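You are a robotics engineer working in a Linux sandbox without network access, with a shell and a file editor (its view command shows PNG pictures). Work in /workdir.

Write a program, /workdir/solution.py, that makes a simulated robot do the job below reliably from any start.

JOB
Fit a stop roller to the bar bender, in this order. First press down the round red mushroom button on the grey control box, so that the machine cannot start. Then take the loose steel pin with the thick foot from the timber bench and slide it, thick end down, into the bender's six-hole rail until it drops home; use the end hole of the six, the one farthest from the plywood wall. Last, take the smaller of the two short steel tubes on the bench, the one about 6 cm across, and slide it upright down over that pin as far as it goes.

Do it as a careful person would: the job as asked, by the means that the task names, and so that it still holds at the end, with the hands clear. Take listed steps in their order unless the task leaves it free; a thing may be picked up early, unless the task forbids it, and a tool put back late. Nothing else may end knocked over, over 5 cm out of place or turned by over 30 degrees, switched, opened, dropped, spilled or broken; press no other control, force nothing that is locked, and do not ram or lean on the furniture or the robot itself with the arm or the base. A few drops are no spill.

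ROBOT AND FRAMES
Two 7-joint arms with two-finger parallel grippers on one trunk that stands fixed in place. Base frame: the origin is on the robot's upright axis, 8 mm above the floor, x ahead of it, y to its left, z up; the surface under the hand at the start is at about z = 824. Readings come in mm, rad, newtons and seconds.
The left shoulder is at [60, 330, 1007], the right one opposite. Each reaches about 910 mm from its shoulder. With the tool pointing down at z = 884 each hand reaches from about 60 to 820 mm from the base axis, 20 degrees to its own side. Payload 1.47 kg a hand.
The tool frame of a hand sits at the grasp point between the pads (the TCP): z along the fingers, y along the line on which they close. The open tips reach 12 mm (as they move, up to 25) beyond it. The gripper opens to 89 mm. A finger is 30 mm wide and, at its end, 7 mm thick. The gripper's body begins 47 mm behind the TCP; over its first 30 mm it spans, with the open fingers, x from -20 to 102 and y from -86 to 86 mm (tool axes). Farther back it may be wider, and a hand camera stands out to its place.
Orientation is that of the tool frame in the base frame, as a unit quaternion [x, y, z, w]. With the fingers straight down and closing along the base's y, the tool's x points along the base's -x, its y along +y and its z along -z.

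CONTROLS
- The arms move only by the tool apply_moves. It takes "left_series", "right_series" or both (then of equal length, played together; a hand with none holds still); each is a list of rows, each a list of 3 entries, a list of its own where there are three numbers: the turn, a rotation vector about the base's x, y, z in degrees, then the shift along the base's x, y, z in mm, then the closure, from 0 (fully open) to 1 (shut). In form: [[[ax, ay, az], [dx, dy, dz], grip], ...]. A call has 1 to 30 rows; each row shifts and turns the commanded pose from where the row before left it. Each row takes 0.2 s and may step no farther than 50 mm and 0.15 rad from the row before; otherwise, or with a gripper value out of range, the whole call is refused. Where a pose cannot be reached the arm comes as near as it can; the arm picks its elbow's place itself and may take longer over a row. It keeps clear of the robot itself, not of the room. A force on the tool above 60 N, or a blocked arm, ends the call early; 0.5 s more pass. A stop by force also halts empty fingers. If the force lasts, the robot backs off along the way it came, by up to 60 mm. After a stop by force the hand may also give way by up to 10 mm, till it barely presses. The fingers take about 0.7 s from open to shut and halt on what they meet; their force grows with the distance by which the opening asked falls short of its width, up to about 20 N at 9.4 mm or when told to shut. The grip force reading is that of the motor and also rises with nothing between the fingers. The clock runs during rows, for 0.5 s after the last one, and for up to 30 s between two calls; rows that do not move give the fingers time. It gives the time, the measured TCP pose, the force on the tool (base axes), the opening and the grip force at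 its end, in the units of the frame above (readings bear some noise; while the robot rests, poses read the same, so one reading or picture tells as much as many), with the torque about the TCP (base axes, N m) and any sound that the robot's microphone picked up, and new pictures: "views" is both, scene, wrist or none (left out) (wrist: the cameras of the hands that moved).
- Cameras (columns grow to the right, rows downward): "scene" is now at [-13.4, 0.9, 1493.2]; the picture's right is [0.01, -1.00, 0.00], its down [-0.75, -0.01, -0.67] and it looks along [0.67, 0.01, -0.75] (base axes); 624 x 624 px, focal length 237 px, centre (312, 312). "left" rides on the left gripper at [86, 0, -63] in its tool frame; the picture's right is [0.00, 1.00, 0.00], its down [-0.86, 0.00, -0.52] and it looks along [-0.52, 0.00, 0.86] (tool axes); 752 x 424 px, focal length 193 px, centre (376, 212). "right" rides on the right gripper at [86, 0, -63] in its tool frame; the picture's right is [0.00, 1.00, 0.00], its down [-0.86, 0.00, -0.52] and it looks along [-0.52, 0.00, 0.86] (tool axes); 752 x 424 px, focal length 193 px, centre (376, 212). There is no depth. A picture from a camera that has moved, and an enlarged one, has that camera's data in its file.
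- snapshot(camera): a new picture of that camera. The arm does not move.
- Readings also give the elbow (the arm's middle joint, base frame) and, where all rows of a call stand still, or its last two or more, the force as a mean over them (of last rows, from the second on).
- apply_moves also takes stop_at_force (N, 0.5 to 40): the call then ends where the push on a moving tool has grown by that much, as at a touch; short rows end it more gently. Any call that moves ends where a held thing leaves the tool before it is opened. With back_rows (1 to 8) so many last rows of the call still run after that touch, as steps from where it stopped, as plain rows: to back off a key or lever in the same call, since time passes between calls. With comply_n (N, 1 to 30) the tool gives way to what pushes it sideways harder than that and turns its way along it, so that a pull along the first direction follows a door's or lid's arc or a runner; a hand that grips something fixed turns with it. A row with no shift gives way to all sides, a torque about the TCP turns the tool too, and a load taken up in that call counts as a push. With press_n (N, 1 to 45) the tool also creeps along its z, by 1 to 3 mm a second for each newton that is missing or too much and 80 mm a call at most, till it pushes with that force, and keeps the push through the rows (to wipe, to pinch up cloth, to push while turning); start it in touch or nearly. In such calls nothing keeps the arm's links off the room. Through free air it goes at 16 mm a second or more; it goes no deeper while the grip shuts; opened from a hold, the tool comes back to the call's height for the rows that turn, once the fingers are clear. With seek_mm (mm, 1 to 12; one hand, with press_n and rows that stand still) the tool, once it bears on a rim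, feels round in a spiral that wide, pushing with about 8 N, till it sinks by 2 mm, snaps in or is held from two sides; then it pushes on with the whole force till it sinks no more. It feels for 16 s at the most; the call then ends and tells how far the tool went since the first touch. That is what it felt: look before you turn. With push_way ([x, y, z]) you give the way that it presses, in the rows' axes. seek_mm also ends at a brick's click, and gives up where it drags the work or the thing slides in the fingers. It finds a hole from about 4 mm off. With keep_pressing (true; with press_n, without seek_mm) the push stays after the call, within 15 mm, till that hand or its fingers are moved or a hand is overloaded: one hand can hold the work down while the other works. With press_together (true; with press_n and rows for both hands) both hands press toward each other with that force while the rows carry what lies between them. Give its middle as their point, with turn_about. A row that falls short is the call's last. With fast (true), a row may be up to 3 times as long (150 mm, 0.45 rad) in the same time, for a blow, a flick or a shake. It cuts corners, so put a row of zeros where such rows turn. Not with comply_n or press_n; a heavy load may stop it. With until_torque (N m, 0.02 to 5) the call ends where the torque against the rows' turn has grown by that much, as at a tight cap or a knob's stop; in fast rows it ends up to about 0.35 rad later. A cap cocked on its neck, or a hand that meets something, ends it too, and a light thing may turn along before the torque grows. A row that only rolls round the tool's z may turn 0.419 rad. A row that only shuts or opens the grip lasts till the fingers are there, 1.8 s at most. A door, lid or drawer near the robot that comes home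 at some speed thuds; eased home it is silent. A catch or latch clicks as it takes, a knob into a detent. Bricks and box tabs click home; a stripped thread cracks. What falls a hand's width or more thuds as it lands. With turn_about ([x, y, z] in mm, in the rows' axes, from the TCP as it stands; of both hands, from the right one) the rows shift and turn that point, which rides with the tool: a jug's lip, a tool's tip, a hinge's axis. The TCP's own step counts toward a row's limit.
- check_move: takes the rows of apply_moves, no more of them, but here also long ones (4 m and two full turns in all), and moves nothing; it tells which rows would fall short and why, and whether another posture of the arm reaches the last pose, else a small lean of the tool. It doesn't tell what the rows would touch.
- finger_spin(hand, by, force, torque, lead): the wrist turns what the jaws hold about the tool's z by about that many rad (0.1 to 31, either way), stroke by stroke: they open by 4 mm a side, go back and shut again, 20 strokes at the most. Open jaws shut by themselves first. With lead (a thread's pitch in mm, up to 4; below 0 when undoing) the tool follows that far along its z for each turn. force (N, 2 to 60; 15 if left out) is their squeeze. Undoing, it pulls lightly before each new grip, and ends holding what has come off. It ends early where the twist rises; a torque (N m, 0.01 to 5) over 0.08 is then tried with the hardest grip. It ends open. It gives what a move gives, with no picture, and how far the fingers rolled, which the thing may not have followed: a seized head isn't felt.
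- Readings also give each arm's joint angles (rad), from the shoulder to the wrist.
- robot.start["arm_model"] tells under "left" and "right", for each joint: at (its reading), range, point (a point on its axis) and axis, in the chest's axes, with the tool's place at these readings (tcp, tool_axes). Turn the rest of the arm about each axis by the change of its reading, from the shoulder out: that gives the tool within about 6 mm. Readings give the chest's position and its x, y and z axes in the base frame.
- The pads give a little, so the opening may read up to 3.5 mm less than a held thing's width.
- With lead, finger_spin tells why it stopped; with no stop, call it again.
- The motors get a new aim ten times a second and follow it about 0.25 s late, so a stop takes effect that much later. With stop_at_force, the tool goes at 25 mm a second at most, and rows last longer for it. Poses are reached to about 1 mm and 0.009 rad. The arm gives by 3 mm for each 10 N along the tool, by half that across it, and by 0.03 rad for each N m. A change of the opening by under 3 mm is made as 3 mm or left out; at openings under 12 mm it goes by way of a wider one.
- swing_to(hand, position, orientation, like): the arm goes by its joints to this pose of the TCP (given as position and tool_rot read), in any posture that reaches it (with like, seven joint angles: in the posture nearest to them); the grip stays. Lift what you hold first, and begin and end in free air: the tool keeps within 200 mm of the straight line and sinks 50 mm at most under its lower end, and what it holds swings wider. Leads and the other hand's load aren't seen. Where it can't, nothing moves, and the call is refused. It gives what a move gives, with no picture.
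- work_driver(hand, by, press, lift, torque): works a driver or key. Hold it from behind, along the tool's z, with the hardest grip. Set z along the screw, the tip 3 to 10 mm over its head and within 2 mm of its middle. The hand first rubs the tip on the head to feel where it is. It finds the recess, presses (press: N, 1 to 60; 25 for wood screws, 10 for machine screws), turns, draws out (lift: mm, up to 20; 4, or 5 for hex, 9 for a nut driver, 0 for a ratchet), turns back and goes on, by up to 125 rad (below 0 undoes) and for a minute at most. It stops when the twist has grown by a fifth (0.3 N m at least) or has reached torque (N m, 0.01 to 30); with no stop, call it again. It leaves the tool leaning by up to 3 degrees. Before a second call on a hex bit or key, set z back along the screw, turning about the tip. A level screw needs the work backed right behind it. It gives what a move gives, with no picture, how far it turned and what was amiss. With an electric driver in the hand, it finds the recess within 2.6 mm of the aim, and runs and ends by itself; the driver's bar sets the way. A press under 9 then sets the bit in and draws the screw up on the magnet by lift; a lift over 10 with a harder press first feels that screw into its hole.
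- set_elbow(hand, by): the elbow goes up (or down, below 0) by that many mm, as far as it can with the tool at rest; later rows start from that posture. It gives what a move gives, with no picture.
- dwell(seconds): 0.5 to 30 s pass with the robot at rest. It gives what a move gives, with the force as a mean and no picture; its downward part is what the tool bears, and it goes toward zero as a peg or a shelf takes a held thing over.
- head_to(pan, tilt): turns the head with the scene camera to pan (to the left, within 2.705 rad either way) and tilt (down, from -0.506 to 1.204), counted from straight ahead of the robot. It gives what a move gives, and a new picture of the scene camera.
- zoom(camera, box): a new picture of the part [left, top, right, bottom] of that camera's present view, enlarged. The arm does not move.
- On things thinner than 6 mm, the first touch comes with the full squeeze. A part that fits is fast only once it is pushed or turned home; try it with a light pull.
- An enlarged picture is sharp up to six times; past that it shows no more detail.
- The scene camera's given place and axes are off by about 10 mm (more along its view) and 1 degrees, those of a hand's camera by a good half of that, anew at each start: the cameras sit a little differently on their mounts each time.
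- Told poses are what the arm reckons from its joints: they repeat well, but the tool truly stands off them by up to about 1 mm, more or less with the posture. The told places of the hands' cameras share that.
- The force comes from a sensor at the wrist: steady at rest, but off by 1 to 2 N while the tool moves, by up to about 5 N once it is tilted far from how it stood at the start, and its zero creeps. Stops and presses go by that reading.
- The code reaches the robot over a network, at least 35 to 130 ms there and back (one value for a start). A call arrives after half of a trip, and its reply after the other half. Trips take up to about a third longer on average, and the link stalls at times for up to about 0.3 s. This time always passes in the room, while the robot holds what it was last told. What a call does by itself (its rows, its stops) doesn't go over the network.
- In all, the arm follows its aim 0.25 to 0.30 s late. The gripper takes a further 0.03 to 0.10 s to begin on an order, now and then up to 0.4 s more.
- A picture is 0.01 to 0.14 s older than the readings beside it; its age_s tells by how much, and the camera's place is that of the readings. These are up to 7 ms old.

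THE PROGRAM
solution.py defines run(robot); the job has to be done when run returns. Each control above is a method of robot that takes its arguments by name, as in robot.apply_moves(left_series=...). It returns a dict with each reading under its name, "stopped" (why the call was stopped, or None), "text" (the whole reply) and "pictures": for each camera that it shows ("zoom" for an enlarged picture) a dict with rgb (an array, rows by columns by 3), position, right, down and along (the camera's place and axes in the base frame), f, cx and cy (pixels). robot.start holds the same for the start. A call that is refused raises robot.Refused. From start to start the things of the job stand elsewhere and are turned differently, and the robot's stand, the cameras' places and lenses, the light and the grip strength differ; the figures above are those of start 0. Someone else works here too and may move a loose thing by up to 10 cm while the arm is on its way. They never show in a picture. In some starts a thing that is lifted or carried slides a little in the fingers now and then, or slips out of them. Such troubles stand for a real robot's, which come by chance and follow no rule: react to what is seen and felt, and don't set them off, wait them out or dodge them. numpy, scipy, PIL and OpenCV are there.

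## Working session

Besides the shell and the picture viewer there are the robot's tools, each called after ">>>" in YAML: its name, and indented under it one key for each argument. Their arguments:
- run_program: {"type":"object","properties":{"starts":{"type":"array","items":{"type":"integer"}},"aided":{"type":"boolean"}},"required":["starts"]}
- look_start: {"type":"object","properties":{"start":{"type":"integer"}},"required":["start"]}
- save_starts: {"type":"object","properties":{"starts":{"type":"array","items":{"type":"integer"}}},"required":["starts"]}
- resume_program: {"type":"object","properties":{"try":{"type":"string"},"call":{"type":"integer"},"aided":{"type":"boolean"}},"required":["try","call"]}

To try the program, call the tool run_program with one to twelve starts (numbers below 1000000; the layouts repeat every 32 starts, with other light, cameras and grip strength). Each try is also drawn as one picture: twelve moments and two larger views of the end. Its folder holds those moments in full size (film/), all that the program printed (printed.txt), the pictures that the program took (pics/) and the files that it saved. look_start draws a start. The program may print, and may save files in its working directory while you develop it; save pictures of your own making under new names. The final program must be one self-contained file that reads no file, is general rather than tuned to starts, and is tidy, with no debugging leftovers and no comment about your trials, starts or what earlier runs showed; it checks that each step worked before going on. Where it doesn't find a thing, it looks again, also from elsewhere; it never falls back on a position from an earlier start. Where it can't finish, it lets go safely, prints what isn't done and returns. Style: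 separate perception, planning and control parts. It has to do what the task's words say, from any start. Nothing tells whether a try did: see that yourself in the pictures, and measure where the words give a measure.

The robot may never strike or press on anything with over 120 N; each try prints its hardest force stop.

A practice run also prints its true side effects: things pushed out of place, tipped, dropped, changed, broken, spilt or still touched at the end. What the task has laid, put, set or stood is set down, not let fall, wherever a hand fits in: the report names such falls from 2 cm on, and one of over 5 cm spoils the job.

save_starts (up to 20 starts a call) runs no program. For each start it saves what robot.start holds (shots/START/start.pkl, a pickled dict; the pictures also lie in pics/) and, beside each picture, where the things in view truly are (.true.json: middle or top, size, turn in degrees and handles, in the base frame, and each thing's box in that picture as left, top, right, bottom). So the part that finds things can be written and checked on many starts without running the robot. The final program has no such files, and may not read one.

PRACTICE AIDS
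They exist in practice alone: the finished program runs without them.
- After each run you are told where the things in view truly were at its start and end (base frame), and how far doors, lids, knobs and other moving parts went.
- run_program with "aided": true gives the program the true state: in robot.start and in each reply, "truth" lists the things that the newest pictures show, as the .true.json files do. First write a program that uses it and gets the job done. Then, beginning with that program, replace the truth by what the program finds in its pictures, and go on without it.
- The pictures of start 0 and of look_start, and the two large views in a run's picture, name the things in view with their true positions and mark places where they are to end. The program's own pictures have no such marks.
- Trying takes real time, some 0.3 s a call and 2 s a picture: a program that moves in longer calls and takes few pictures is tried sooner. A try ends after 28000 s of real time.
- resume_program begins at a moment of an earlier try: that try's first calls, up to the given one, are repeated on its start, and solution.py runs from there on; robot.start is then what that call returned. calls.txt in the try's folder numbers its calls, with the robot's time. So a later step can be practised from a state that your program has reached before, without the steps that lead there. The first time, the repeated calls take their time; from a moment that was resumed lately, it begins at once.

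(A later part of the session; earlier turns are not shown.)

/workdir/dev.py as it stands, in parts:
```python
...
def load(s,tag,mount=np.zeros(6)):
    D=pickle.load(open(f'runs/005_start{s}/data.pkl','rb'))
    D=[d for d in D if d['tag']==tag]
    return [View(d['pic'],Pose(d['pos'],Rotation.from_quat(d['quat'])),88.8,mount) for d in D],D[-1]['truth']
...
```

>>> run_program:
  starts: [16,17,18,19,20,21,22,23,24,25,26,27]

```text
start 16: the program ran to its end; ended at 303 s after 171 calls; force stops 0; side effects: none; picture: runs/035_start16/film.png
truly, at the start (base frame, mm): emergency stop middle [720.0, -330.0, 932.0], slid to 0.0 (shut 0.0, open 8.0); spare stop pin middle [751.0, 115.0, 882.0], turned -137.0 degrees; first pin rail hole top [529.0, 317.0, 790.0], turned 1.0 degrees; small roller bush middle [377.0, -204.0, 850.0], turned -70.0 degrees
truly, at the end (base frame, mm): emergency stop middle [720.0, -330.0, 924.0], slid to 8.0 (shut 0.0, open 8.0); spare stop pin middle [530.0, 317.0, 850.0], turned -139.0 degrees; first pin rail hole top [529.0, 317.0, 790.0], turned 1.0 degrees; small roller bush middle [531.0, 318.0, 876.0], turned -69.0 degrees; large open stirrup leg middle [391.0, 492.0, 880.0], turned to -0.0 degrees (shut 0.0, open 50.0); large open stirrup leg middle [391.0, 493.0, 868.0], turned to 0.0 degrees (shut 0.0, open 50.0); rusty large open stirrup leg middle [392.0, 490.0, 856.0], turned to 0.0 degrees (shut 0.0, open 50.0)
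truly, parts that move: emergency stop slides from 0 (shut) to 8 (open) mm: 0 at the start, 0 to 8 on the way, 8 at the end; mains isolator turns from 0 (shut) to 90 (open) degrees: 0 at the start, 0 to 0 on the way, 0 at the end; bend angle dial turns from 0 (shut) to 100 (open) degrees: 50 at the start, 50 to 50 on the way, 50 at the end; return key slides from 0 (shut) to 5 (open) mm: -0 at the start, -0 to -0 on the way, -0 at the end; large open stirrup leg turns from 0 (shut) to 50 (open) degrees: -0 at the start, -0 to -0 on the way, -0 at the end; large open stirrup leg turns from 0 (shut) to 50 (open) degrees: 0 at the start, 0 to 0 on the way, 0 at the end; rusty large open stirrup leg turns from 0 (shut) to 50 (open) degrees: 0 at the start, 0 to 0 on the way, 0 at the end; large open stirrup leg turns from 0 (shut) to 50 (open) degrees: -0 at the start, -0 to -0 on the way, -0 at the end
The pin slid in the fingers; taking it afresh.
The pin is home, 48 mm down.
The tube slid in the fingers; taking it afresh.
The tube slid in the fingers; taking it afresh.
The tube slid in the fingers; taking it afresh.
The tube is home, 62 mm down.

start 17: the program ran to its end; ended at 181 s after 83 calls; force stops 0; side effects: none; picture: runs/035_start17/film.png
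truly, at the start (base frame, mm): emergency stop middle [664.0, -275.0, 949.0], slid to 0.0 (shut 0.0, open 8.0); spare stop pin middle [636.0, 20.0, 899.0], turned 120.0 degrees; first pin rail hole top [488.0, 376.0, 807.0], turned 0.0 degrees; small roller bush middle [401.0, -37.0, 868.0], turned -84.0 degrees
truly, at the end (base frame, mm): emergency stop middle [664.0, -275.0, 941.0], slid to 8.0 (shut 0.0, open 8.0); spare stop pin middle [488.0, 376.0, 867.0], turned 119.0 degrees; first pin rail hole top [488.0, 376.0, 807.0], turned 0.0 degrees; small roller bush middle [489.0, 377.0, 894.0], turned -84.0 degrees; thin straight rod middle [575.0, -667.0, 842.0], turned 0.0 degrees; mains isolator middle [664.0, -95.0, 936.0], turned to 0.0 degrees (shut 0.0, open 90.0); thin feed roller middle [688.0, 231.0, 836.0], turned to 0.0 degrees (shut 0.0, open 360.0); rusty thin straight rod middle [610.0, -673.0, 842.0], turned 0.0 degrees
truly, parts that move: emergency stop slides from 0 (shut) to 8 (open) mm: 0 at the start, 0 to 8 on the way, 8 at the end; mains isolator turns from 0 (shut) to 90 (open) degrees: 0 at the start, 0 to 0 on the way, 0 at the end; bend angle dial turns from 0 (shut) to 100 (open) degrees: 50 at the start, 50 to 50 on the way, 50 at the end; return key slides from 0 (shut) to 5 (open) mm: -0 at the start, -0 to -0 on the way, -0 at the end; large open stirrup leg turns from 0 (shut) to 50 (open) degrees: 0 at the start, 0 to 0 on the way, 0 at the end; thin feed roller turns from 0 (shut) to 360 (open) degrees: 0 at the start, 0 to 0 on the way, 0 at the end; large open stirrup leg turns from 0 (shut) to 50 (open) degrees: 0 at the start, 0 to 0 on the way, 0 at the end; rusty large open stirrup leg turns from 0 (shut) to 50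 (open) degrees: 0 at the start, 0 to 0 on the way, 0 at the end
The pin is home, 48 mm down.
The tube is home, 62 mm down.

start 18: the program ran to its end; ended at 179 s after 80 calls; force stops 0; side effects: none; picture: runs/035_start18/film.png
truly, at the start (base frame, mm): emergency stop middle [660.0, -363.0, 944.0], slid to 0.0 (shut 0.0, open 8.0); spare stop pin middle [419.0, -134.0, 894.0], turned -144.0 degrees; first pin rail hole top [532.0, 300.0, 802.0], turned -4.0 degrees; small roller bush middle [485.0, -224.0, 863.0], turned 6.0 degrees
truly, at the end (base frame, mm): emergency stop middle [660.0, -363.0, 936.0], slid to 8.0 (shut 0.0, open 8.0); spare stop pin middle [532.0, 298.0, 862.0], turned -147.0 degrees; first pin rail hole top [532.0, 300.0, 802.0], turned -4.0 degrees; small roller bush middle [531.0, 298.0, 889.0], turned 6.0 degrees; large open stirrup leg middle [412.0, 486.0, 893.0], turned to -0.0 degrees (shut 0.0, open 50.0); tape measure middle [590.0, -509.0, 867.0], turned 16.0 degrees; large open stirrup leg middle [412.0, 487.0, 881.0], turned to -0.0 degrees (shut 0.0, open 50.0); thin straight rod middle [542.0, -747.0, 837.0], turned -4.0 degrees; rusty large open stirrup leg middle [412.0, 485.0, 869.0], turned to 0.0 degrees (shut 0.0, open 50.0); return key middle [595.0, -358.0, 926.0], slid to -0.0 (shut 0.0, open 5.0); large open stirrup leg middle [412.0, 488.0, 857.0], turned to -0.0 degrees (shut 0.0, open 50.0)
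truly, parts that move: emergency stop slides from 0 (shut) to 8 (open) mm: 0 at the start, 0 to 8 on the way, 8 at the end; return key slides from 0 (shut) to 5 (open) mm: -0 at the start, -0 to -0 on the way, -0 at the end; mains isolator turns from 0 (shut) to 90 (open) degrees: 0 at the start, 0 to 0 on the way, 0 at the end; bend angle dial turns from 0 (shut) to 100 (open) degrees: 50 at the start, 50 to 50 on the way, 50 at the end; large open stirrup leg turns from 0 (shut) to 50 (open) degrees: -0 at the start, -0 to -0 on the way, -0 at the end; large open stirrup leg turns from 0 (shut) to 50 (open) degrees: -0 at the start, -0 to -0 on the way, -0 at the end; rusty large open stirrup leg turns from 0 (shut) to 50 (open) degrees: 0 at the start, 0 to 0 on the way, 0 at the end; large open stirrup leg turns from 0 (shut) to 50 (open) degrees: -0 at the start, -0 to -0 on the way, -0 at the end
The pin is home, 49 mm down.
The tube is home, 62 mm down.

start 19: the program ran to its end; ended at 56 s after 24 calls; force stops 0; side effects: none; picture: runs/035_start19/film.png
truly, at the start (base frame, mm): emergency stop middle [387.0, -669.0, 941.0], slid to 0.0 (shut 0.0, open 8.0); spare stop pin middle [303.0, -319.0, 890.0], turned -163.0 degrees; first pin rail hole top [654.0, -49.0, 798.0], turned -38.0 degrees; small roller bush middle [417.0, -391.0, 861.0], turned 53.0 degrees; mains isolator middle [498.0, -528.0, 927.0], turned to 0.0 degrees (shut 0.0, open 90.0); bend angle dial middle [442.0, -598.0, 927.0], turned to 50.0 degrees (shut 0.0, open 100.0); return key middle [336.0, -628.0, 922.0], slid to -0.0 (shut 0.0, open 5.0)
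truly, at the end (base frame, mm): emergency stop middle [387.0, -669.0, 941.0], slid to 0.0 (shut 0.0, open 8.0); spare stop pin middle [303.0, -319.0, 890.0], turned -163.0 degrees; first pin rail hole top [654.0, -49.0, 798.0], turned -38.0 degrees; small roller bush middle [417.0, -391.0, 861.0], turned 53.0 degrees; return key middle [336.0, -628.0, 922.0], slid to -0.0 (shut 0.0, open 5.0); bend angle dial middle [442.0, -598.0, 927.0], turned to 50.0 degrees (shut 0.0, open 100.0); mains isolator middle [498.0, -528.0, 927.0], turned to 0.0 degrees (shut 0.0, open 90.0); tape measure middle [246.0, -749.0, 862.0], turned -18.0 degrees; large open stirrup leg middle [660.0, 173.0, 890.0], turned to 0.0 degrees (shut 0.0, open 50.0); large open stirrup leg middle [660.0, 174.0, 878.0], turned to 0.0 degrees (shut 0.0, open 50.0); rusty large open stirrup leg middle [659.0, 172.0, 866.0], turned to 0.0 degrees (shut 0.0, open 50.0); large open stirrup leg middle [660.0, 174.0, 854.0], turned to -0.0 degrees (shut 0.0, open 50.0); marker pen middle [272.0, -846.0, 839.0], turned 30.0 degrees; thick straight bar middle [582.0, -663.0, 835.0], turned -38.0 degrees; folding rule middle [331.0, -892.0, 846.0], turned 52.0 degrees
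truly, parts that move: emergency stop slides from 0 (shut) to 8 (open) mm: 0 at the start, 0 to 0 on the way, 0 at the end; mains isolator turns from 0 (shut) to 90 (open) degrees: 0 at the start, 0 to 0 on the way, 0 at the end; bend angle dial turns from 0 (shut) to 100 (open) degrees: 50 at the start, 50 to 50 on the way, 50 at the end; return key slides from 0 (shut) to 5 (open) mm: -0 at the start, -0 to -0 on the way, -0 at the end; thick straight bar inner bend turns from 0 (shut) to 50 (open) degrees: 0 at the start, 0 to 0 on the way, 0 at the end; thick straight bar middle bend turns from 0 (shut) to 50 (open) degrees: 0 at the start, 0 to 0 on the way, 0 at the end; thick straight bar outer bend turns from 0 (shut) to 50 (open) degrees: 0 at the start, 0 to 0 on the way, 0 at the end; thick straight bar inner bend turns from 0 (shut) to 50 (open) degrees: 0 at the start, 0 to 0 on the way, 0 at the end
Not done: look the workplace over, press the stop button, fit the pin, fit the tube (the mushroom button was not found).

start 20: the program ran to its end; ended at 171 s after 80 calls; force stops 0; side effects: none; picture: runs/035_start20/film.png
truly, at the start (base frame, mm): emergency stop middle [754.0, -283.0, 951.0], slid to 0.0 (shut 0.0, open 8.0); spare stop pin middle [412.0, 158.0, 900.0], turned -23.0 degrees; first pin rail hole top [569.0, 366.0, 808.0], turned 1.0 degrees; small roller bush middle [490.0, -36.0, 868.0], turned -6.0 degrees
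truly, at the end (base frame, mm): emergency stop middle [754.0, -283.0, 943.0], slid to 8.0 (shut 0.0, open 8.0); spare stop pin middle [569.0, 367.0, 868.0], turned -22.0 degrees; first pin rail hole top [569.0, 366.0, 808.0], turned 1.0 degrees; small roller bush middle [568.0, 366.0, 894.0], turned -6.0 degrees
truly, parts that move: emergency stop slides from 0 (shut) to 8 (open) mm: 0 at the start, 0 to 8 on the way, 8 at the end; mains isolator turns from 0 (shut) to 90 (open) degrees: 0 at the start, 0 to 0 on the way, 0 at the end; return key slides from 0 (shut) to 5 (open) mm: -0 at the start, -0 to -0 on the way, -0 at the end; bend angle dial turns from 0 (shut) to 100 (open) degrees: 50 at the start, 50 to 50 on the way, 50 at the end; large open stirrup leg turns from 0 (shut) to 50 (open) degrees: 0 at the start, 0 to 0 on the way, 0 at the end; large open stirrup leg turns from 0 (shut) to 50 (open) degrees: 0 at the start, 0 to 0 on the way, 0 at the end; rusty large open stirrup leg turns from 0 (shut) to 50 (open) degrees: 0 at the start, 0 to 0 on the way, 0 at the end; large open stirrup leg turns from 0 (shut) to 50 (open) degrees: -0 at the start, -0 to -0 on the way, -0 at the end
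The pin is home, 49 mm down.
The tube is home, 62 mm down.

start 21: the program ran to its end; ended at 363 s after 223 calls; force stops 0; side effects: none; picture: runs/035_start21/film.png
truly, at the start (base frame, mm): emergency stop middle [678.0, -371.0, 944.0], slid to 0.0 (shut 0.0, open 8.0); spare stop pin middle [509.0, 46.0, 893.0], turned -171.0 degrees; first pin rail hole top [580.0, 297.0, 801.0], turned -7.0 degrees; small roller bush middle [557.0, -289.0, 863.0], turned -92.0 degrees
truly, at the end (base frame, mm): emergency stop middle [678.0, -371.0, 936.0], slid to 8.0 (shut 0.0, open 8.0); spare stop pin middle [579.0, 297.0, 861.0], turned -171.0 degrees; first pin rail hole top [580.0, 297.0, 801.0], turned -7.0 degrees; small roller bush middle [557.0, -289.0, 863.0], turned -92.0 degrees; large open stirrup leg middle [469.0, 489.0, 893.0], turned to -0.0 degrees (shut 0.0, open 50.0); tape measure middle [601.0, -513.0, 869.0], turned 13.0 degrees; thin straight rod middle [543.0, -749.0, 836.0], turned -7.0 degrees; large open stirrup leg middle [469.0, 490.0, 881.0], turned to -0.0 degrees (shut 0.0, open 50.0); rusty large open stirrup leg middle [469.0, 488.0, 869.0], turned to 0.0 degrees (shut 0.0, open 50.0); large open stirrup leg middle [469.0, 491.0, 857.0], turned to -0.0 degrees (shut 0.0, open 50.0); return key middle [613.0, -363.0, 925.0], slid to -0.0 (shut 0.0, open 5.0)
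truly, parts that move: emergency stop slides from 0 (shut) to 8 (open) mm: 0 at the start, 0 to 8 on the way, 8 at the end; return key slides from 0 (shut) to 5 (open) mm: -0 at the start, -0 to -0 on the way, -0 at the end; mains isolator turns from 0 (shut) to 90 (open) degrees: 0 at the start, 0 to 0 on the way, 0 at the end; bend angle dial turns from 0 (shut) to 100 (open) degrees: 50 at the start, 50 to 50 on the way, 50 at the end; large open stirrup leg turns from 0 (shut) to 50 (open) degrees: -0 at the start, -0 to -0 on the way, -0 at the end; large open stirrup leg turns from 0 (shut) to 50 (open) degrees: -0 at the start, -0 to -0 on the way, -0 at the end; rusty large open stirrup leg turns from 0 (shut) to 50 (open) degrees: 0 at the start, 0 to 0 on the way, 0 at the end; large open stirrup leg turns from 0 (shut) to 50 (open) degrees: -0 at the start, -0 to -0 on the way, -0 at the end
The pin is home, 49 mm down.
Not done: fit the tube (the tube could not be seated).

start 22: the program ran to its end; ended at 172 s after 82 calls; force stops 0; side effects: none; picture: runs/035_start22/film.png
truly, at the start (base frame, mm): emergency stop middle [689.0, -360.0, 942.0], slid to 0.0 (shut 0.0, open 8.0); spare stop pin middle [646.0, 73.0, 892.0], turned 45.0 degrees; first pin rail hole top [556.0, 301.0, 800.0], turned -4.0 degrees; small roller bush middle [506.0, -153.0, 860.0], turned 26.0 degrees
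truly, at the end (base frame, mm): emergency stop middle [689.0, -360.0, 934.0], slid to 8.0 (shut 0.0, open 8.0); spare stop pin middle [555.0, 302.0, 860.0], turned 46.0 degrees; first pin rail hole top [556.0, 301.0, 800.0], turned -4.0 degrees; small roller bush middle [555.0, 301.0, 886.0], turned 27.0 degrees; large open stirrup leg middle [434.0, 487.0, 892.0], turned to 0.0 degrees (shut 0.0, open 50.0); large open stirrup leg middle [434.0, 488.0, 880.0], turned to 0.0 degrees (shut 0.0, open 50.0); rusty large open stirrup leg middle [434.0, 486.0, 868.0], turned to 0.0 degrees (shut 0.0, open 50.0); tape measure middle [620.0, -507.0, 868.0], turned 16.0 degrees; large open stirrup leg middle [434.0, 489.0, 856.0], turned to 0.0 degrees (shut 0.0, open 50.0); thin straight rod middle [575.0, -745.0, 835.0], turned -4.0 degrees
truly, parts that move: emergency stop slides from 0 (shut) to 8 (open) mm: 0 at the start, 0 to 8 on the way, 8 at the end; return key slides from 0 (shut) to 5 (open) mm: -0 at the start, -0 to -0 on the way, -0 at the end; mains isolator turns from 0 (shut) to 90 (open) degrees: 0 at the start, 0 to 0 on the way, 0 at the end; bend angle dial turns from 0 (shut) to 100 (open) degrees: 50 at the start, 50 to 50 on the way, 50 at the end; large open stirrup leg turns from 0 (shut) to 50 (open) degrees: 0 at the start, 0 to 0 on the way, 0 at the end; large open stirrup leg turns from 0 (shut) to 50 (open) degrees: 0 at the start, 0 to 0 on the way, 0 at the end; rusty large open stirrup leg turns from 0 (shut) to 50 (open) degrees: 0 at the start, 0 to 0 on the way, 0 at the end; large open stirrup leg turns from 0 (shut) to 50 (open) degrees: -0 at the start, -0 to -0 on the way, 0 at the end
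The pin is home, 50 mm down.
The tube is home, 62 mm down.

start 23: the program ran to its end; ended at 171 s after 81 calls; force stops 0; side effects: none; picture: runs/035_start23/film.png
truly, at the start (base frame, mm): emergency stop middle [692.0, -393.0, 942.0], slid to 0.0 (shut 0.0, open 8.0); spare stop pin middle [667.0, -39.0, 892.0], turned 104.0 degrees; first pin rail hole top [579.0, 272.0, 800.0], turned -5.0 degrees; small roller bush middle [382.0, -148.0, 861.0], turned 97.0 degrees
truly, at the end (base frame, mm): emergency stop middle [692.0, -393.0, 934.0], slid to 8.0 (shut 0.0, open 8.0); spare stop pin middle [578.0, 272.0, 860.0], turned 105.0 degrees; first pin rail hole top [579.0, 272.0, 800.0], turned -5.0 degrees; small roller bush middle [578.0, 272.0, 887.0], turned 97.0 degrees; large open stirrup leg middle [464.0, 462.0, 892.0], turned to 0.0 degrees (shut 0.0, open 50.0); large open stirrup leg middle [464.0, 463.0, 880.0], turned to 0.0 degrees (shut 0.0, open 50.0); rusty large open stirrup leg middle [464.0, 460.0, 868.0], turned to 0.0 degrees (shut 0.0, open 50.0); large open stirrup leg middle [464.0, 463.0, 856.0], turned to -0.0 degrees (shut 0.0, open 50.0); tape measure middle [618.0, -537.0, 866.0], turned 15.0 degrees; return key middle [628.0, -387.0, 924.0], slid to -0.0 (shut 0.0, open 5.0)
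truly, parts that move: emergency stop slides from 0 (shut) to 8 (open) mm: 0 at the start, 0 to 8 on the way, 8 at the end; return key slides from 0 (shut) to 5 (open) mm: -0 at the start, -0 to -0 on the way, -0 at the end; mains isolator turns from 0 (shut) to 90 (open) degrees: 0 at the start, 0 to 0 on the way, 0 at the end; bend angle dial turns from 0 (shut) to 100 (open) degrees: 50 at the start, 50 to 50 on the way, 50 at the end; large open stirrup leg turns from 0 (shut) to 50 (open) degrees: 0 at the start, 0 to 0 on the way, 0 at the end; large open stirrup leg turns from 0 (shut) to 50 (open) degrees: 0 at the start, 0 to 0 on the way, 0 at the end; rusty large open stirrup leg turns from 0 (shut) to 50 (open) degrees: 0 at the start, 0 to 0 on the way, 0 at the end; large open stirrup leg turns from 0 (shut) to 50 (open) degrees: -0 at the start, -0 to -0 on the way, -0 at the end
The pin is home, 49 mm down.
The tube is home, 62 mm down.

start 24: the program ran to its end; ended at 185 s after 88 calls; force stops 0; side effects: none; picture: runs/035_start24/film.png
truly, at the start (base frame, mm): emergency stop middle [711.0, -292.0, 935.0], slid to 0.0 (shut 0.0, open 8.0); spare stop pin middle [395.0, 72.0, 885.0], turned -37.0 degrees; first pin rail hole top [535.0, 360.0, 793.0], turned 0.0 degrees; small roller bush middle [479.0, -149.0, 853.0], turned 60.0 degrees
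truly, at the end (base frame, mm): emergency stop middle [711.0, -292.0, 927.0], slid to 8.0 (shut 0.0, open 8.0); spare stop pin middle [537.0, 360.0, 853.0], turned -37.0 degrees; first pin rail hole top [535.0, 360.0, 793.0], turned 0.0 degrees; small roller bush middle [536.0, 360.0, 879.0], turned 60.0 degrees
truly, parts that move: emergency stop slides from 0 (shut) to 8 (open) mm: 0 at the start, 0 to 8 on the way, 8 at the end; mains isolator turns from 0 (shut) to 90 (open) degrees: 0 at the start, 0 to 0 on the way, 0 at the end; bend angle dial turns from 0 (shut) to 100 (open) degrees: 50 at the start, 50 to 50 on the way, 50 at the end; return key slides from 0 (shut) to 5 (open) mm: -0 at the start, -0 to -0 on the way, -0 at the end; large open stirrup leg turns from 0 (shut) to 50 (open) degrees: -0 at the start, -0 to -0 on the way, -0 at the end; large open stirrup leg turns from 0 (shut) to 50 (open) degrees: -0 at the start, -0 to -0 on the way, -0 at the end; rusty large open stirrup leg turns from 0 (shut) to 50 (open) degrees: 0 at the start, 0 to 0 on the way, 0 at the end; large open stirrup leg turns from 0 (shut) to 50 (open) degrees: -0 at the start, -0 to -0 on the way, -0 at the end
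The pin is home, 50 mm down.
The tube is home, 61 mm down.

start 25: the program ran to its end; ended at 201 s after 103 calls; force stops 0; side effects: none; picture: runs/035_start25/film.png
truly, at the start (base frame, mm): emergency stop middle [721.0, -318.0, 948.0], slid to 0.0 (shut 0.0, open 8.0); spare stop pin middle [445.0, 126.0, 898.0], turned -157.0 degrees; first pin rail hole top [561.0, 338.0, 806.0], turned -1.0 degrees; small roller bush middle [624.0, -49.0, 866.0], turned -163.0 degrees
truly, at the end (base frame, mm): emergency stop middle [721.0, -318.0, 940.0], slid to 8.0 (shut 0.0, open 8.0); spare stop pin middle [561.0, 337.0, 866.0], turned -158.0 degrees; first pin rail hole top [561.0, 338.0, 806.0], turned -1.0 degrees; small roller bush middle [561.0, 339.0, 892.0], turned -131.0 degrees; large open stirrup leg middle [432.0, 518.0, 898.0], turned to 0.0 degrees (shut 0.0, open 50.0); large open stirrup leg middle [432.0, 519.0, 886.0], turned to 0.0 degrees (shut 0.0, open 50.0)
truly, parts that move: emergency stop slides from 0 (shut) to 8 (open) mm: 0 at the start, 0 to 8 on the way, 8 at the end; mains isolator turns from 0 (shut) to 90 (open) degrees: 0 at the start, 0 to 0 on the way, 0 at the end; bend angle dial turns from 0 (shut) to 100 (open) degrees: 50 at the start, 50 to 50 on the way, 50 at the end; return key slides from 0 (shut) to 5 (open) mm: -0 at the start, -0 to -0 on the way, -0 at the end; large open stirrup leg turns from 0 (shut) to 50 (open) degrees: 0 at the start, 0 to 0 on the way, 0 at the end; large open stirrup leg turns from 0 (shut) to 50 (open) degrees: 0 at the start, 0 to 0 on the way, 0 at the end; rusty large open stirrup leg turns from 0 (shut) to 50 (open) degrees: 0 at the start,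 0 to 0 on the way, 0 at the end; large open stirrup leg turns from 0 (shut) to 50 (open) degrees: -0 at the start, -0 to -0 on the way, -0 at the end
The pin slid in the fingers; taking it afresh.
The pin is home, 50 mm down.
The tube is home, 62 mm down.

start 26: the program ran to its end; ended at 117 s after 54 calls; force stops 0; side effects: none; picture: runs/035_start26/film.png
truly, at the start (base frame, mm): emergency stop middle [706.0, -418.0, 934.0], slid to 0.0 (shut 0.0, open 8.0); spare stop pin middle [691.0, 40.0, 884.0], turned -93.0 degrees; first pin rail hole top [606.0, 250.0, 792.0], turned -7.0 degrees; small roller bush middle [559.0, -336.0, 851.0], turned -43.0 degrees
truly, at the end (base frame, mm): emergency stop middle [706.0, -418.0, 926.0], slid to 8.0 (shut 0.0, open 8.0); spare stop pin middle [606.0, 249.0, 852.0], turned -93.0 degrees; first pin rail hole top [606.0, 250.0, 792.0], turned -7.0 degrees; small roller bush middle [559.0, -336.0, 851.0], turned -43.0 degrees; large open stirrup leg middle [494.0, 441.0, 884.0], turned to 0.0 degrees (shut 0.0, open 50.0); large open stirrup leg middle [494.0, 442.0, 872.0], turned to 0.0 degrees (shut 0.0, open 50.0); rusty large open stirrup leg middle [494.0, 440.0, 860.0], turned to 0.0 degrees (shut 0.0, open 50.0); large open stirrup leg middle [494.0, 443.0, 848.0], turned to -0.0 degrees (shut 0.0, open 50.0); tape measure middle [629.0, -561.0, 860.0], turned 13.0 degrees; return key middle [641.0, -411.0, 916.0], slid to -0.0 (shut 0.0, open 5.0); lump of scale middle [479.0, 408.0, 782.0], turned -30.0 degrees
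truly, parts that move: emergency stop slides from 0 (shut) to 8 (open) mm: 0 at the start, 0 to 8 on the way, 8 at the end; return key slides from 0 (shut) to 5 (open) mm: -0 at the start, -0 to -0 on the way, -0 at the end; mains isolator turns from 0 (shut) to 90 (open) degrees: 0 at the start, 0 to 0 on the way, 0 at the end; large open stirrup leg turns from 0 (shut) to 50 (open) degrees: 0 at the start, 0 to 0 on the way, 0 at the end; large open stirrup leg turns from 0 (shut) to 50 (open) degrees: 0 at the start, 0 to 0 on the way, 0 at the end; rusty large open stirrup leg turns from 0 (shut) to 50 (open) degrees: 0 at the start, 0 to 0 on the way, 0 at the end; large open stirrup leg turns from 0 (shut) to 50 (open) degrees: -0 at the start, -0 to -0 on the way, -0 at the end; bending disc turns from 0 (shut) to 180 (open) degrees: 47.5 at the start, 47.5 to 47.5 on the way, 47.5 at the end
The pin is home, 49 mm down.
Not done: fit the tube (the tube is out of reach).

start 27: the program ran to its end; ended at 188 s after 89 calls; force stops 0; side effects: none; picture: runs/035_start27/film.png
truly, at the start (base frame, mm): emergency stop middle [712.0, -251.0, 940.0], slid to 0.0 (shut 0.0, open 8.0); spare stop pin middle [341.0, 69.0, 890.0], turned 97.0 degrees; small roller bush middle [455.0, -123.0, 858.0], turned -46.0 degrees
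truly, at the end (base frame, mm): emergency stop middle [712.0, -251.0, 932.0], slid to 8.0 (shut 0.0, open 8.0); spare stop pin middle [511.0, 393.0, 858.0], turned 98.0 degrees; first pin rail hole top [511.0, 393.0, 798.0], turned 2.0 degrees; small roller bush middle [511.0, 392.0, 884.0], turned -46.0 degrees; mains isolator middle [705.0, -71.0, 927.0], turned to 0.0 degrees (shut 0.0, open 90.0)
truly, parts that move: emergency stop slides from 0 (shut) to 8 (open) mm: 0 at the start, 0 to 8 on the way, 8 at the end; mains isolator turns from 0 (shut) to 90 (open) degrees: 0 at the start, 0 to 0 on the way, 0 at the end; return key slides from 0 (shut) to 5 (open) mm: -0 at the start, -0 to -0 on the way, -0 at the end; bend angle dial turns from 0 (shut) to 100 (open) degrees: 50 at the start, 50 to 50 on the way, 50 at the end; large open stirrup leg turns from 0 (shut) to 50 (open) degrees: 0 at the start, 0 to 0 on the way, 0 at the end; large open stirrup leg turns from 0 (shut) to 50 (open) degrees: 0 at the start, 0 to 0 on the way, 0 at the end; rusty large open stirrup leg turns from 0 (shut) to 50 (open) degrees: 0 at the start, 0 to 0 on the way, 0 at the end; thin feed roller turns from 0 (shut) to 360 (open) degrees: 0 at the start, 0 to 0 on the way, 0 at the end
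The pin is home, 50 mm down.
The tube is home, 63 mm down.
```

View /workdir/runs/035_start19/film.png

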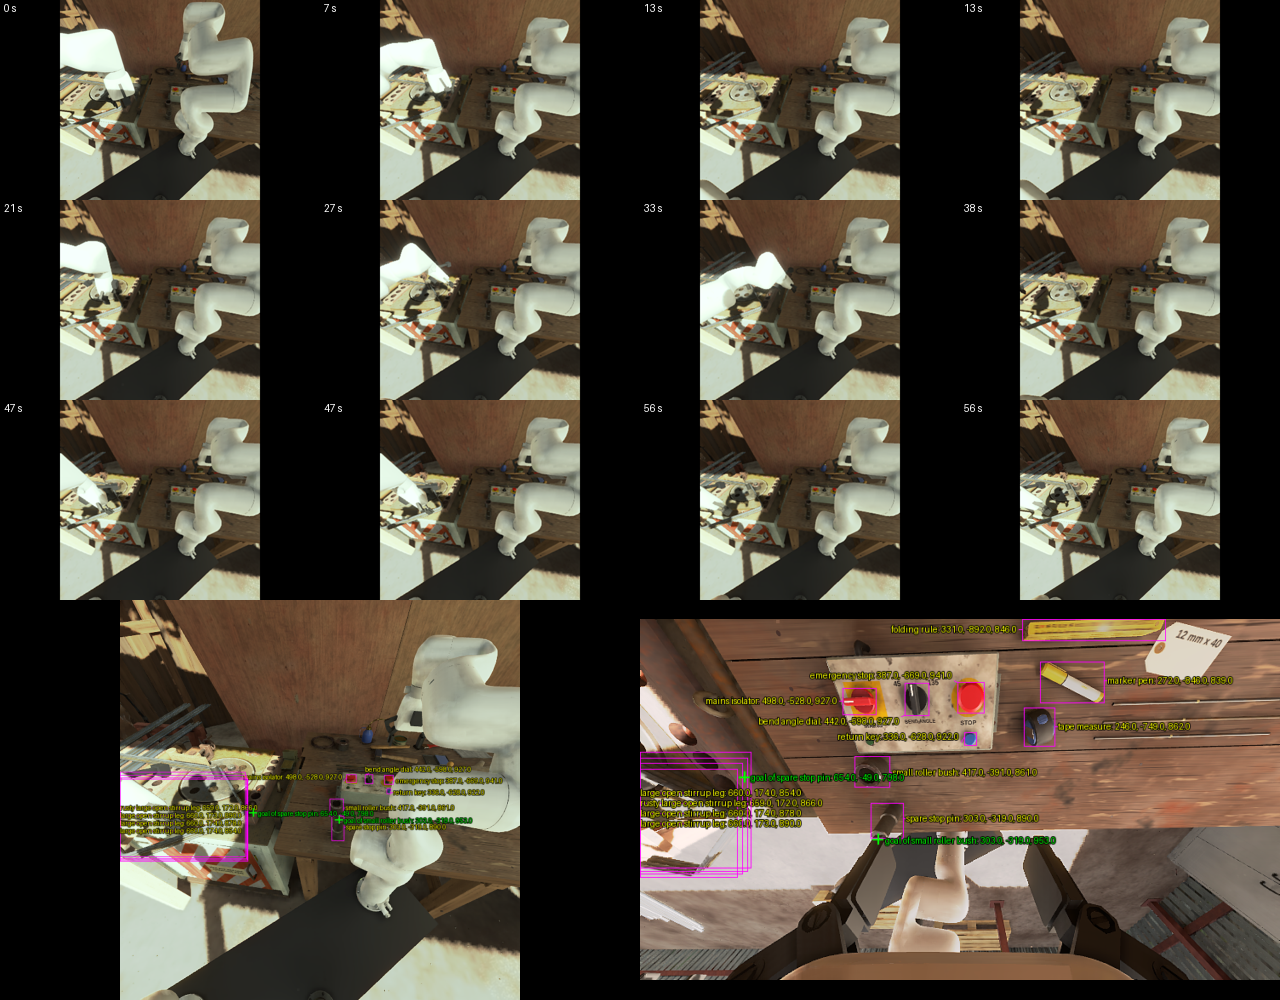

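View /workdir/runs/035_start21/film.png

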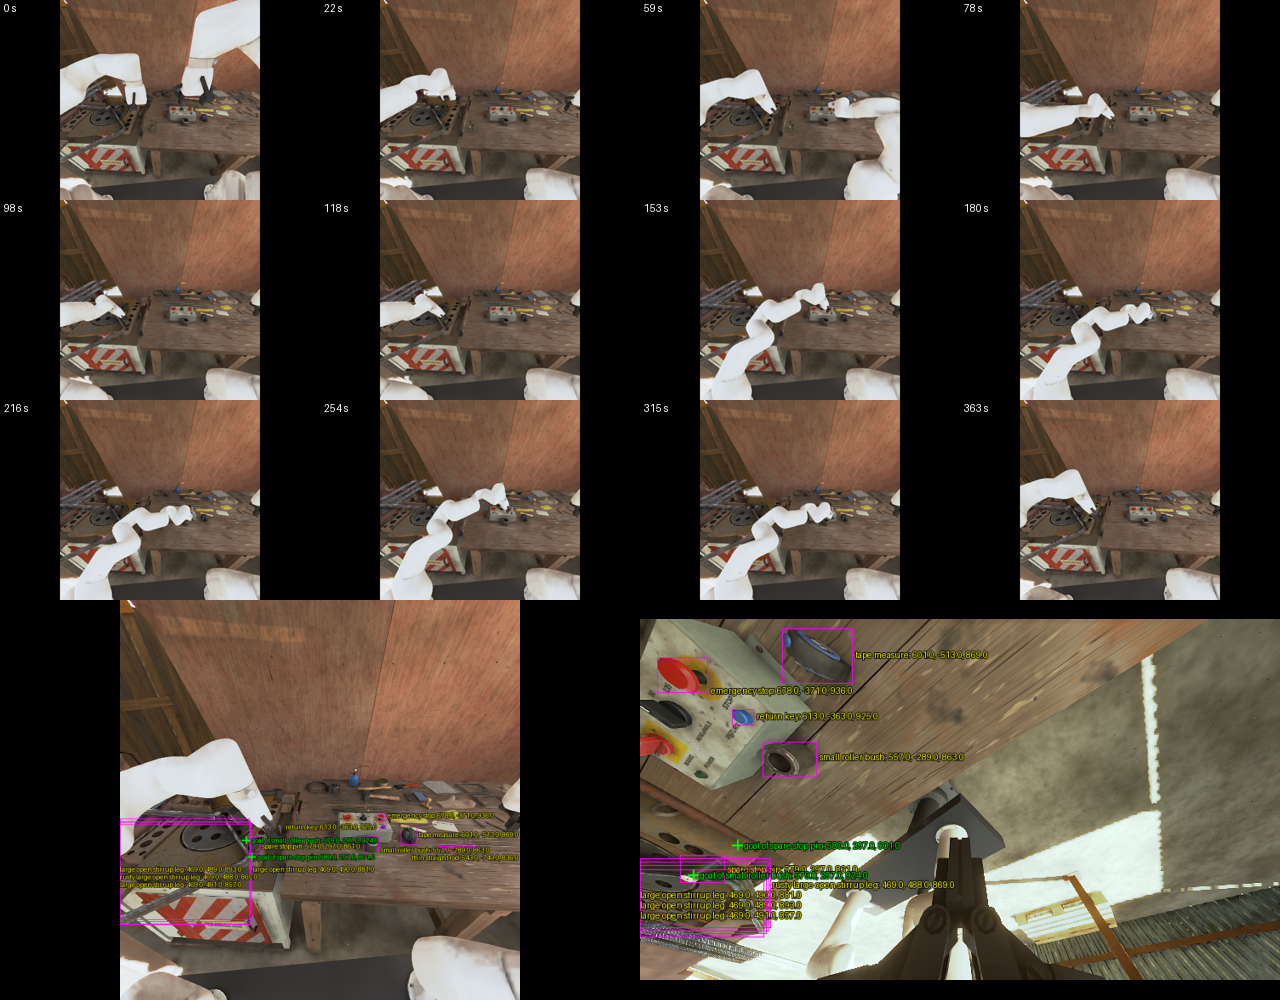

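```bash
cd /workdir && ls runs/035_start21 runs/035_start21/pics | head -80; sed -n 55,100p runs/035_start21/calls.txt | cut -c1-220; cat dev.py; ls shots | tr '\n' ' '
```

```text
runs/035_start21:
calls.txt
film
film.png
pics
printed.txt
solution.py

runs/035_start21/pics:
000_left.json
000_left.png
000_right.json
000_right.png
000_scene.json
000_scene.png
005_zoom.json
005_zoom.png
008_zoom.json
008_zoom.png
010_zoom.json
010_zoom.png
013_zoom.json
013_zoom.png
015_zoom.json
015_zoom.png
018_zoom.json
018_zoom.png
036_zoom.json
036_zoom.png
038_zoom.json
038_zoom.png
042_zoom.json
042_zoom.png
047_zoom.json
047_zoom.png
050_zoom.json
050_zoom.png
053_zoom.json
053_zoom.png
055_zoom.json
055_zoom.png
058_zoom.json
058_zoom.png
069_zoom.json
069_zoom.png
071_zoom.json
071_zoom.png
075_zoom.json
075_zoom.png
082_zoom.json
082_zoom.png
084_zoom.json
084_zoom.png
086_zoom.json
086_zoom.png
089_zoom.json
089_zoom.png
096_zoom.json
096_zoom.png
098_zoom.json
098_zoom.png
100_zoom.json
100_zoom.png
103_zoom.json
103_zoom.png
110_zoom.json
110_zoom.png
112_zoom.json
112_zoom.png
114_zoom.json
114_zoom.png
116_zoom.json
116_zoom.png
122_zoom.json
122_zoom.png
124_zoom.json
124_zoom.png
126_zoom.json
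126_zoom.png
129_zoom.json
55 121.0 s zoom
56 122.4 s apply_moves
57 127.2 s apply_moves
58 127.3 s zoom
59 129.0 s apply_moves
60 130.4 s apply_moves
61 132.4 s apply_moves
62 133.9 s apply_moves
63 136.0 s apply_moves
64 136.1 s zoom
65 137.6 s apply_moves
66 137.7 s zoom
67 139.6 s apply_moves
68 139.7 s zoom
69 144.3 s apply_moves
70 144.5 s zoom
71 146.1 s apply_moves
72 147.5 s apply_moves
73 149.5 s apply_moves
74 150.9 s apply_moves
75 153.0 s apply_moves
76 153.1 s zoom
77 154.6 s apply_moves
78 154.8 s zoom
79 156.6 s apply_moves
80 156.7 s zoom
81 161.3 s apply_moves
82 161.4 s zoom
83 163.0 s apply_moves
84 164.5 s apply_moves
85 166.4 s apply_moves
86 167.9 s apply_moves
87 169.9 s apply_moves
88 170.1 s zoom
89 171.6 s apply_moves
90 171.7 s zoom
91 173.5 s apply_moves
92 173.7 s zoom
93 178.2 s apply_moves
94 178.3 s zoom
95 180.0 s apply_moves
96 182.0 s apply_moves
97 183.5 s apply_moves
98 185.5 s apply_moves
99 185.7 s zoom
100 187.2 s apply_moves
import pickle,glob,numpy as np
exec(''.join(open(f).read() for f in sorted(glob.glob('src/[ab]_*.py'))))
def load(s,tag,mount=np.zeros(6)):
    D=pickle.load(open(f'runs/005_start{s}/data.pkl','rb'))
    D=[d for d in D if d['tag']==tag]
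    return [View(d['pic'],Pose(d['pos'],Rotation.from_quat(d['quat'])),88.8,mount) for d in D],D[-1]['truth']
S=(1,2,3,4,5,6,7,8,10,11,12,14)
np.set_printoptions(precision=1,suppress=True)
class Rec:
    def __init__(s,d):
        s.R=pickle.load(open(f'runs/{d}/rec.pkl','rb')); s.L=open(f'runs/{d}/log.txt').read().split('\n')
        s.zs=[i for i,(n,k,r) in enumerate(s.R) if n=='zoom']; s.mount=np.zeros(6)
    def cal(s):
        s.mount,s.bz=calibrate([s.view(i) for i in s.zs[:6]],824); return s
    def view(s,i):
        j=i
        while 'left_position' not in s.R[j][2]: j-=1
        r=s.R[j][2]
        return View(s.R[i][2]['pictures']['zoom'],Pose(np.array(r['left_position']),Rotation.from_quat(r['left_tool_rot'])),r['left_grip_width'],s.mount)
    def before(s,key): return [int(s.L[j-1].split()[0]) for j,l in enumerate(s.L) if key in l and s.L[j-1][0]!=' ']
    def truth(s,i,key): return [t for t in s.R[i][2]['truth'] if key in t['name']][0]
0 1 10 104 11 110 12 13 14 15 2 3 32 33 34 35 36 37 38 39 4 40 41 46 5 6 64 65 66 67 68 7 72 78 8 9 
```

>>> save_starts:
  starts: [19,21,26]

```text
shots/19: start.pkl, pics/000_scene.true.json, pics/000_right.true.json, pics/000_left.true.json
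shots/21: start.pkl, pics/000_scene.true.json, pics/000_right.true.json, pics/000_left.true.json
shots/26: start.pkl, pics/000_scene.true.json, pics/000_right.true.json, pics/000_left.true.json
```

```bash
cd /workdir && python3 - <<'EOF'
import pickle,numpy as np
np.set_printoptions(precision=3,suppress=True)
for s in (0,19):
    d=pickle.load(open(f'shots/{s}/start.pkl','rb'))
    print({k:v for k,v in d.items() if k not in('pictures','text','arm_model')})
for side in ('left','right'):
    print(side)
    for k,v in d['arm_model'][side].items(): print(' ',k,v)
EOF
ls *.py
```

```text
{'stopped': None, 'clock': 0.0, 'left_position': [381.1, 91.1, 1192.6], 'left_tool_rot': [0.001, 1.0, 0.001, 0.0], 'left_ft_force': [0.0, 0.0, 0.0], 'left_ft_torque': [0.0, 0.0, 0.0], 'left_grip_width': 88.8, 'left_grasp_force': 0.0, 'left_joint angles': [0.679, -0.178, -0.031, 1.576, -0.007, 1.744, -2.498], 'left_elbow': [60.9, 331.0, 1304.9], 'right_position': [316.7, -229.9, 1243.2], 'right_tool_rot': [0.0, 1.0, 0.001, 0.0], 'right_ft_force': [0.0, 0.0, 0.0], 'right_ft_torque': [0.0, 0.0, 0.0], 'right_grip_width': 88.8, 'right_grasp_force': 0.1, 'right_joint angles': [1.227, -0.585, -0.445, 1.66, -0.264, 2.007, -2.407], 'right_elbow': [39.9, -453.1, 1277.1], 'chest position': [0.1, -0.0, 1006.9], 'chest axes': [[1.0, -0.0004, 0.0], [0.0004, 1.0, 0.0], [0.0, 0.0, 1.0]], 'head pan, tilt': [0.01, 0.843]}
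{'stopped': None, 'clock': 0.0, 'left_position': [316.2, -50.2, 1175.6], 'left_tool_rot': [0.002, 1.0, -0.001, 0.001], 'left_ft_force': [0.0, 0.0, 0.0], 'left_ft_torque': [0.0, 0.0, 0.0], 'left_grip_width': 88.8, 'left_grasp_force': 0.1, 'left_joint angles': [0.824, 0.002, 0.155, 1.436, 0.0, 1.702, -2.166], 'left_elbow': [89.9, 286.1, 1300.1], 'right_position': [388.6, -473.9, 1227.6], 'right_tool_rot': [0.0, 1.0, 0.0, 0.0], 'right_ft_force': [0.0, 0.0, 0.0], 'right_ft_torque': [0.0, 0.0, 0.0], 'right_grip_width': 88.8, 'right_grasp_force': 0.0, 'right_joint angles': [-1.318, -0.354, 0.641, 1.536, 0.22, 1.887, 2.503], 'right_elbow': [74.9, -261.9, 1296.0], 'chest position': [0.1, -0.2, 1007.0], 'chest axes': [[1.0, -0.0005, 0.0], [0.0005, 1.0, 0.0], [0.0, 0.0, 1.0]], 'head pan, tilt': [-0.531, 0.803]}
left
  at [0.82362, 0.0014, 0.15464, 1.43623, -0.00052, 1.70222, -2.16613]
  range [[-3.05433, 3.05433], [-2.02458, 2.05949], [-3.05433, 3.05433], [-0.05236, 3.15905], [-3.05433, 3.05433], [-1.65806, 3.10669], [-3.05433, 3.05433]]
  point [[60.0, 330.0, 0.0], [60.0, 330.0, 0.0], [60.3, 329.7, 293.0], [89.6, 286.2, 292.9], [273.5, 13.1, 415.2], [273.5, 13.1, 415.2], [316.0, -50.1, 318.4]]
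  axis [[0.0, 0.0, -1.0], [0.7336, 0.6796, 0.0], [-0.0009, 0.001, -1.0], [0.8295, 0.5585, -0.0002], [-0.5536, 0.8221, -0.1328], [0.8295, 0.5586, 0.0003], [-0.0013, 0.0014, 1.0]]
  slides [False, False, False, False, False, False, False]
  tcp [316.2, -50.3, 168.6]
  tool_axes [[-1.0, 0.0026, -0.0013], [0.0026, 1.0, -0.0014], [0.0013, -0.0014, -1.0]]
right
  at [-1.3179, -0.35395, 0.64123, 1.53641, 0.21974, 1.88618, 2.50367]
  range [[-3.05433, 3.05433], [-2.02458, 2.05949], [-3.05433, 3.05433], [-0.05236, 3.15905], [-3.05433, 3.05433], [-1.65806, 3.10669], [-3.05433, 3.05433]]
  point [[60.0, -330.0, 0.0], [60.0, -330.0, 0.0], [34.6, -231.7, 274.8], [74.9, -262.0, 289.4], [327.7, -428.4, 467.5], [327.7, -428.4, 467.5], [388.7, -473.7, 370.4]]
  axis [[0.0, 0.0, 1.0], [0.9682, 0.2502, 0.0], [-0.0867, 0.3356, 0.938], [0.6355, 0.7437, -0.2073], [0.7638, -0.5663, 0.3098], [0.5956, 0.8033, -0.0002], [-0.0004, 0.0001, -1.0]]
  slides [False, False, False, False, False, False, False]
  tcp [388.7, -473.7, 220.6]
  tool_axes [[-1.0, 0.0001, 0.0004], [0.0001, 1.0, 0.0001], [-0.0004, 0.0001, -1.0]]
bore.py
dev.py
devwrap.py
ed.py
exp1.py
exp2.py
exp3.py
exp4.py
exp5.py
exp6.py
exp7.py
ly.py
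ly2.py
mont.py
seat.py
solution.py
summ.py
t1.py
t2.py
t3.py
t4.py
t5.py
tab.py
thr.py
trk.py
vis.py
```

View /workdir/start0/pics/000_scene.png

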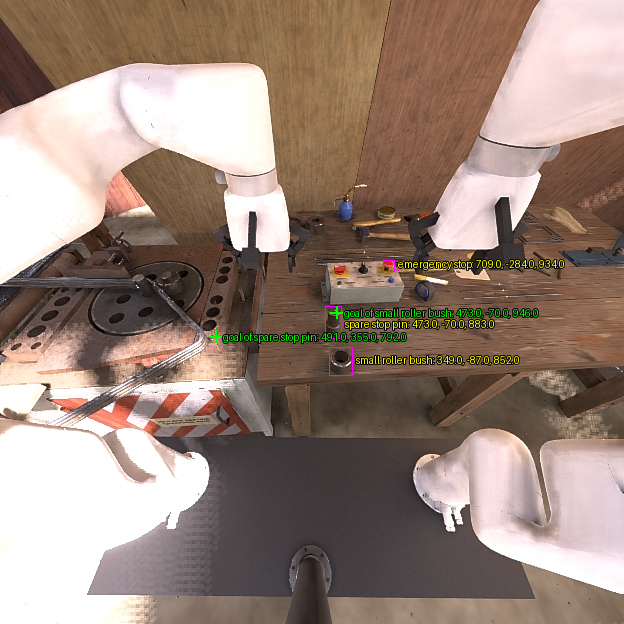

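>>> save_starts:
  starts: [16,17,18,20,22,23,24,25,27]

```text
shots/16: start.pkl, pics/000_scene.true.json, pics/000_right.true.json, pics/000_left.true.json
shots/17: start.pkl, pics/000_scene.true.json, pics/000_right.true.json, pics/000_left.true.json
shots/18: start.pkl, pics/000_scene.true.json, pics/000_right.true.json, pics/000_left.true.json
shots/20: start.pkl, pics/000_scene.true.json, pics/000_right.true.json, pics/000_left.true.json
shots/22: start.pkl, pics/000_scene.true.json, pics/000_right.true.json, pics/000_left.true.json
shots/23: start.pkl, pics/000_scene.true.json, pics/000_right.true.json, pics/000_left.true.json
shots/24: start.pkl, pics/000_scene.true.json, pics/000_right.true.json, pics/000_left.true.json
shots/25: start.pkl, pics/000_scene.true.json, pics/000_right.true.json, pics/000_left.true.json
shots/27: start.pkl, pics/000_scene.true.json, pics/000_right.true.json, pics/000_left.true.json
```

```bash
cd /workdir && cat tab.py | head -30; python3 -c "
import json;d=json.load(open('shots/19/pics/000_scene.true.json'));print(json.dumps(d)[:1500])"
```

```text
import json,pickle,glob,sys
for s in sorted(int(x.split('/')[1]) for x in glob.glob('shots/*')):
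    T={}
    for c in ['scene','left','right']:
        for t in json.load(open(f'shots/{s}/pics/000_{c}.true.json'))['things']: T[t['name']]=t
    st=pickle.load(open(f'shots/{s}/start.pkl','rb'))
    print(s,'L',st['left_position'],'R',st['right_position'],'f',[p['f'] for p in st['pictures'].values()])
    for n,t in T.items(): print('    ',n,t.get('centre',t.get('top')),t.get('size'),t.get('yaw'),t.get('tilt'),t.get('foot_top_z'),t.get('shut_open'),t.get('now'))
{"time_s": 0.0, "things": [{"name": "emergency stop", "centre": [387.0, -669.0, 941.0], "handles": [[387.0, -669.0, 945.0]], "moves": "slides", "axis": [0.0, 0.0, -1.0], "now": 0.0, "shut_open": [0.0, 8.0]}, {"name": "spare stop pin", "centre": [303.0, -319.0, 890.0], "size": [48.0, 48.0, 120.0], "yaw": -163.0, "tilt": 0, "foot_top_z": [830.0, 950.0], "box": [329, 335, 349, 375]}, {"name": "first pin rail hole", "top": [654.0, -49.0, 798.0], "size": [50.0, 50.0], "yaw": -38.0}, {"name": "small roller bush", "centre": [417.0, -391.0, 861.0], "size": [60.0, 60.0, 60.0], "yaw": 53.0, "tilt": 0, "foot_top_z": [830.0, 891.0], "box": [327, 310, 348, 337]}, {"name": "mains isolator", "centre": [498.0, -528.0, 927.0], "handles": [[498.0, -528.0, 934.0]], "moves": "turns", "axis": [0.0, 0.0, -1.0], "pivot": [498.0, -528.0, 916.0], "now": 0.0, "shut_open": [0.0, 90.0], "box": [353, 272, 367, 284]}, {"name": "bend angle dial", "centre": [442.0, -598.0, 927.0], "handles": [[442.0, -598.0, 934.0]], "moves": "turns", "axis": [0.0, 0.0, -1.0], "pivot": [442.0, -598.0, 916.0], "now": 50.0, "shut_open": [0.0, 100.0], "box": [382, 272, 392, 285]}, {"name": "return key", "centre": [336.0, -628.0, 922.0], "handles": [[336.0, -628.0, 928.0]], "moves": "slides", "axis": [0.0, 0.0, -1.0], "now": -0.0, "shut_open": [0.0, 5.0]}]}
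```

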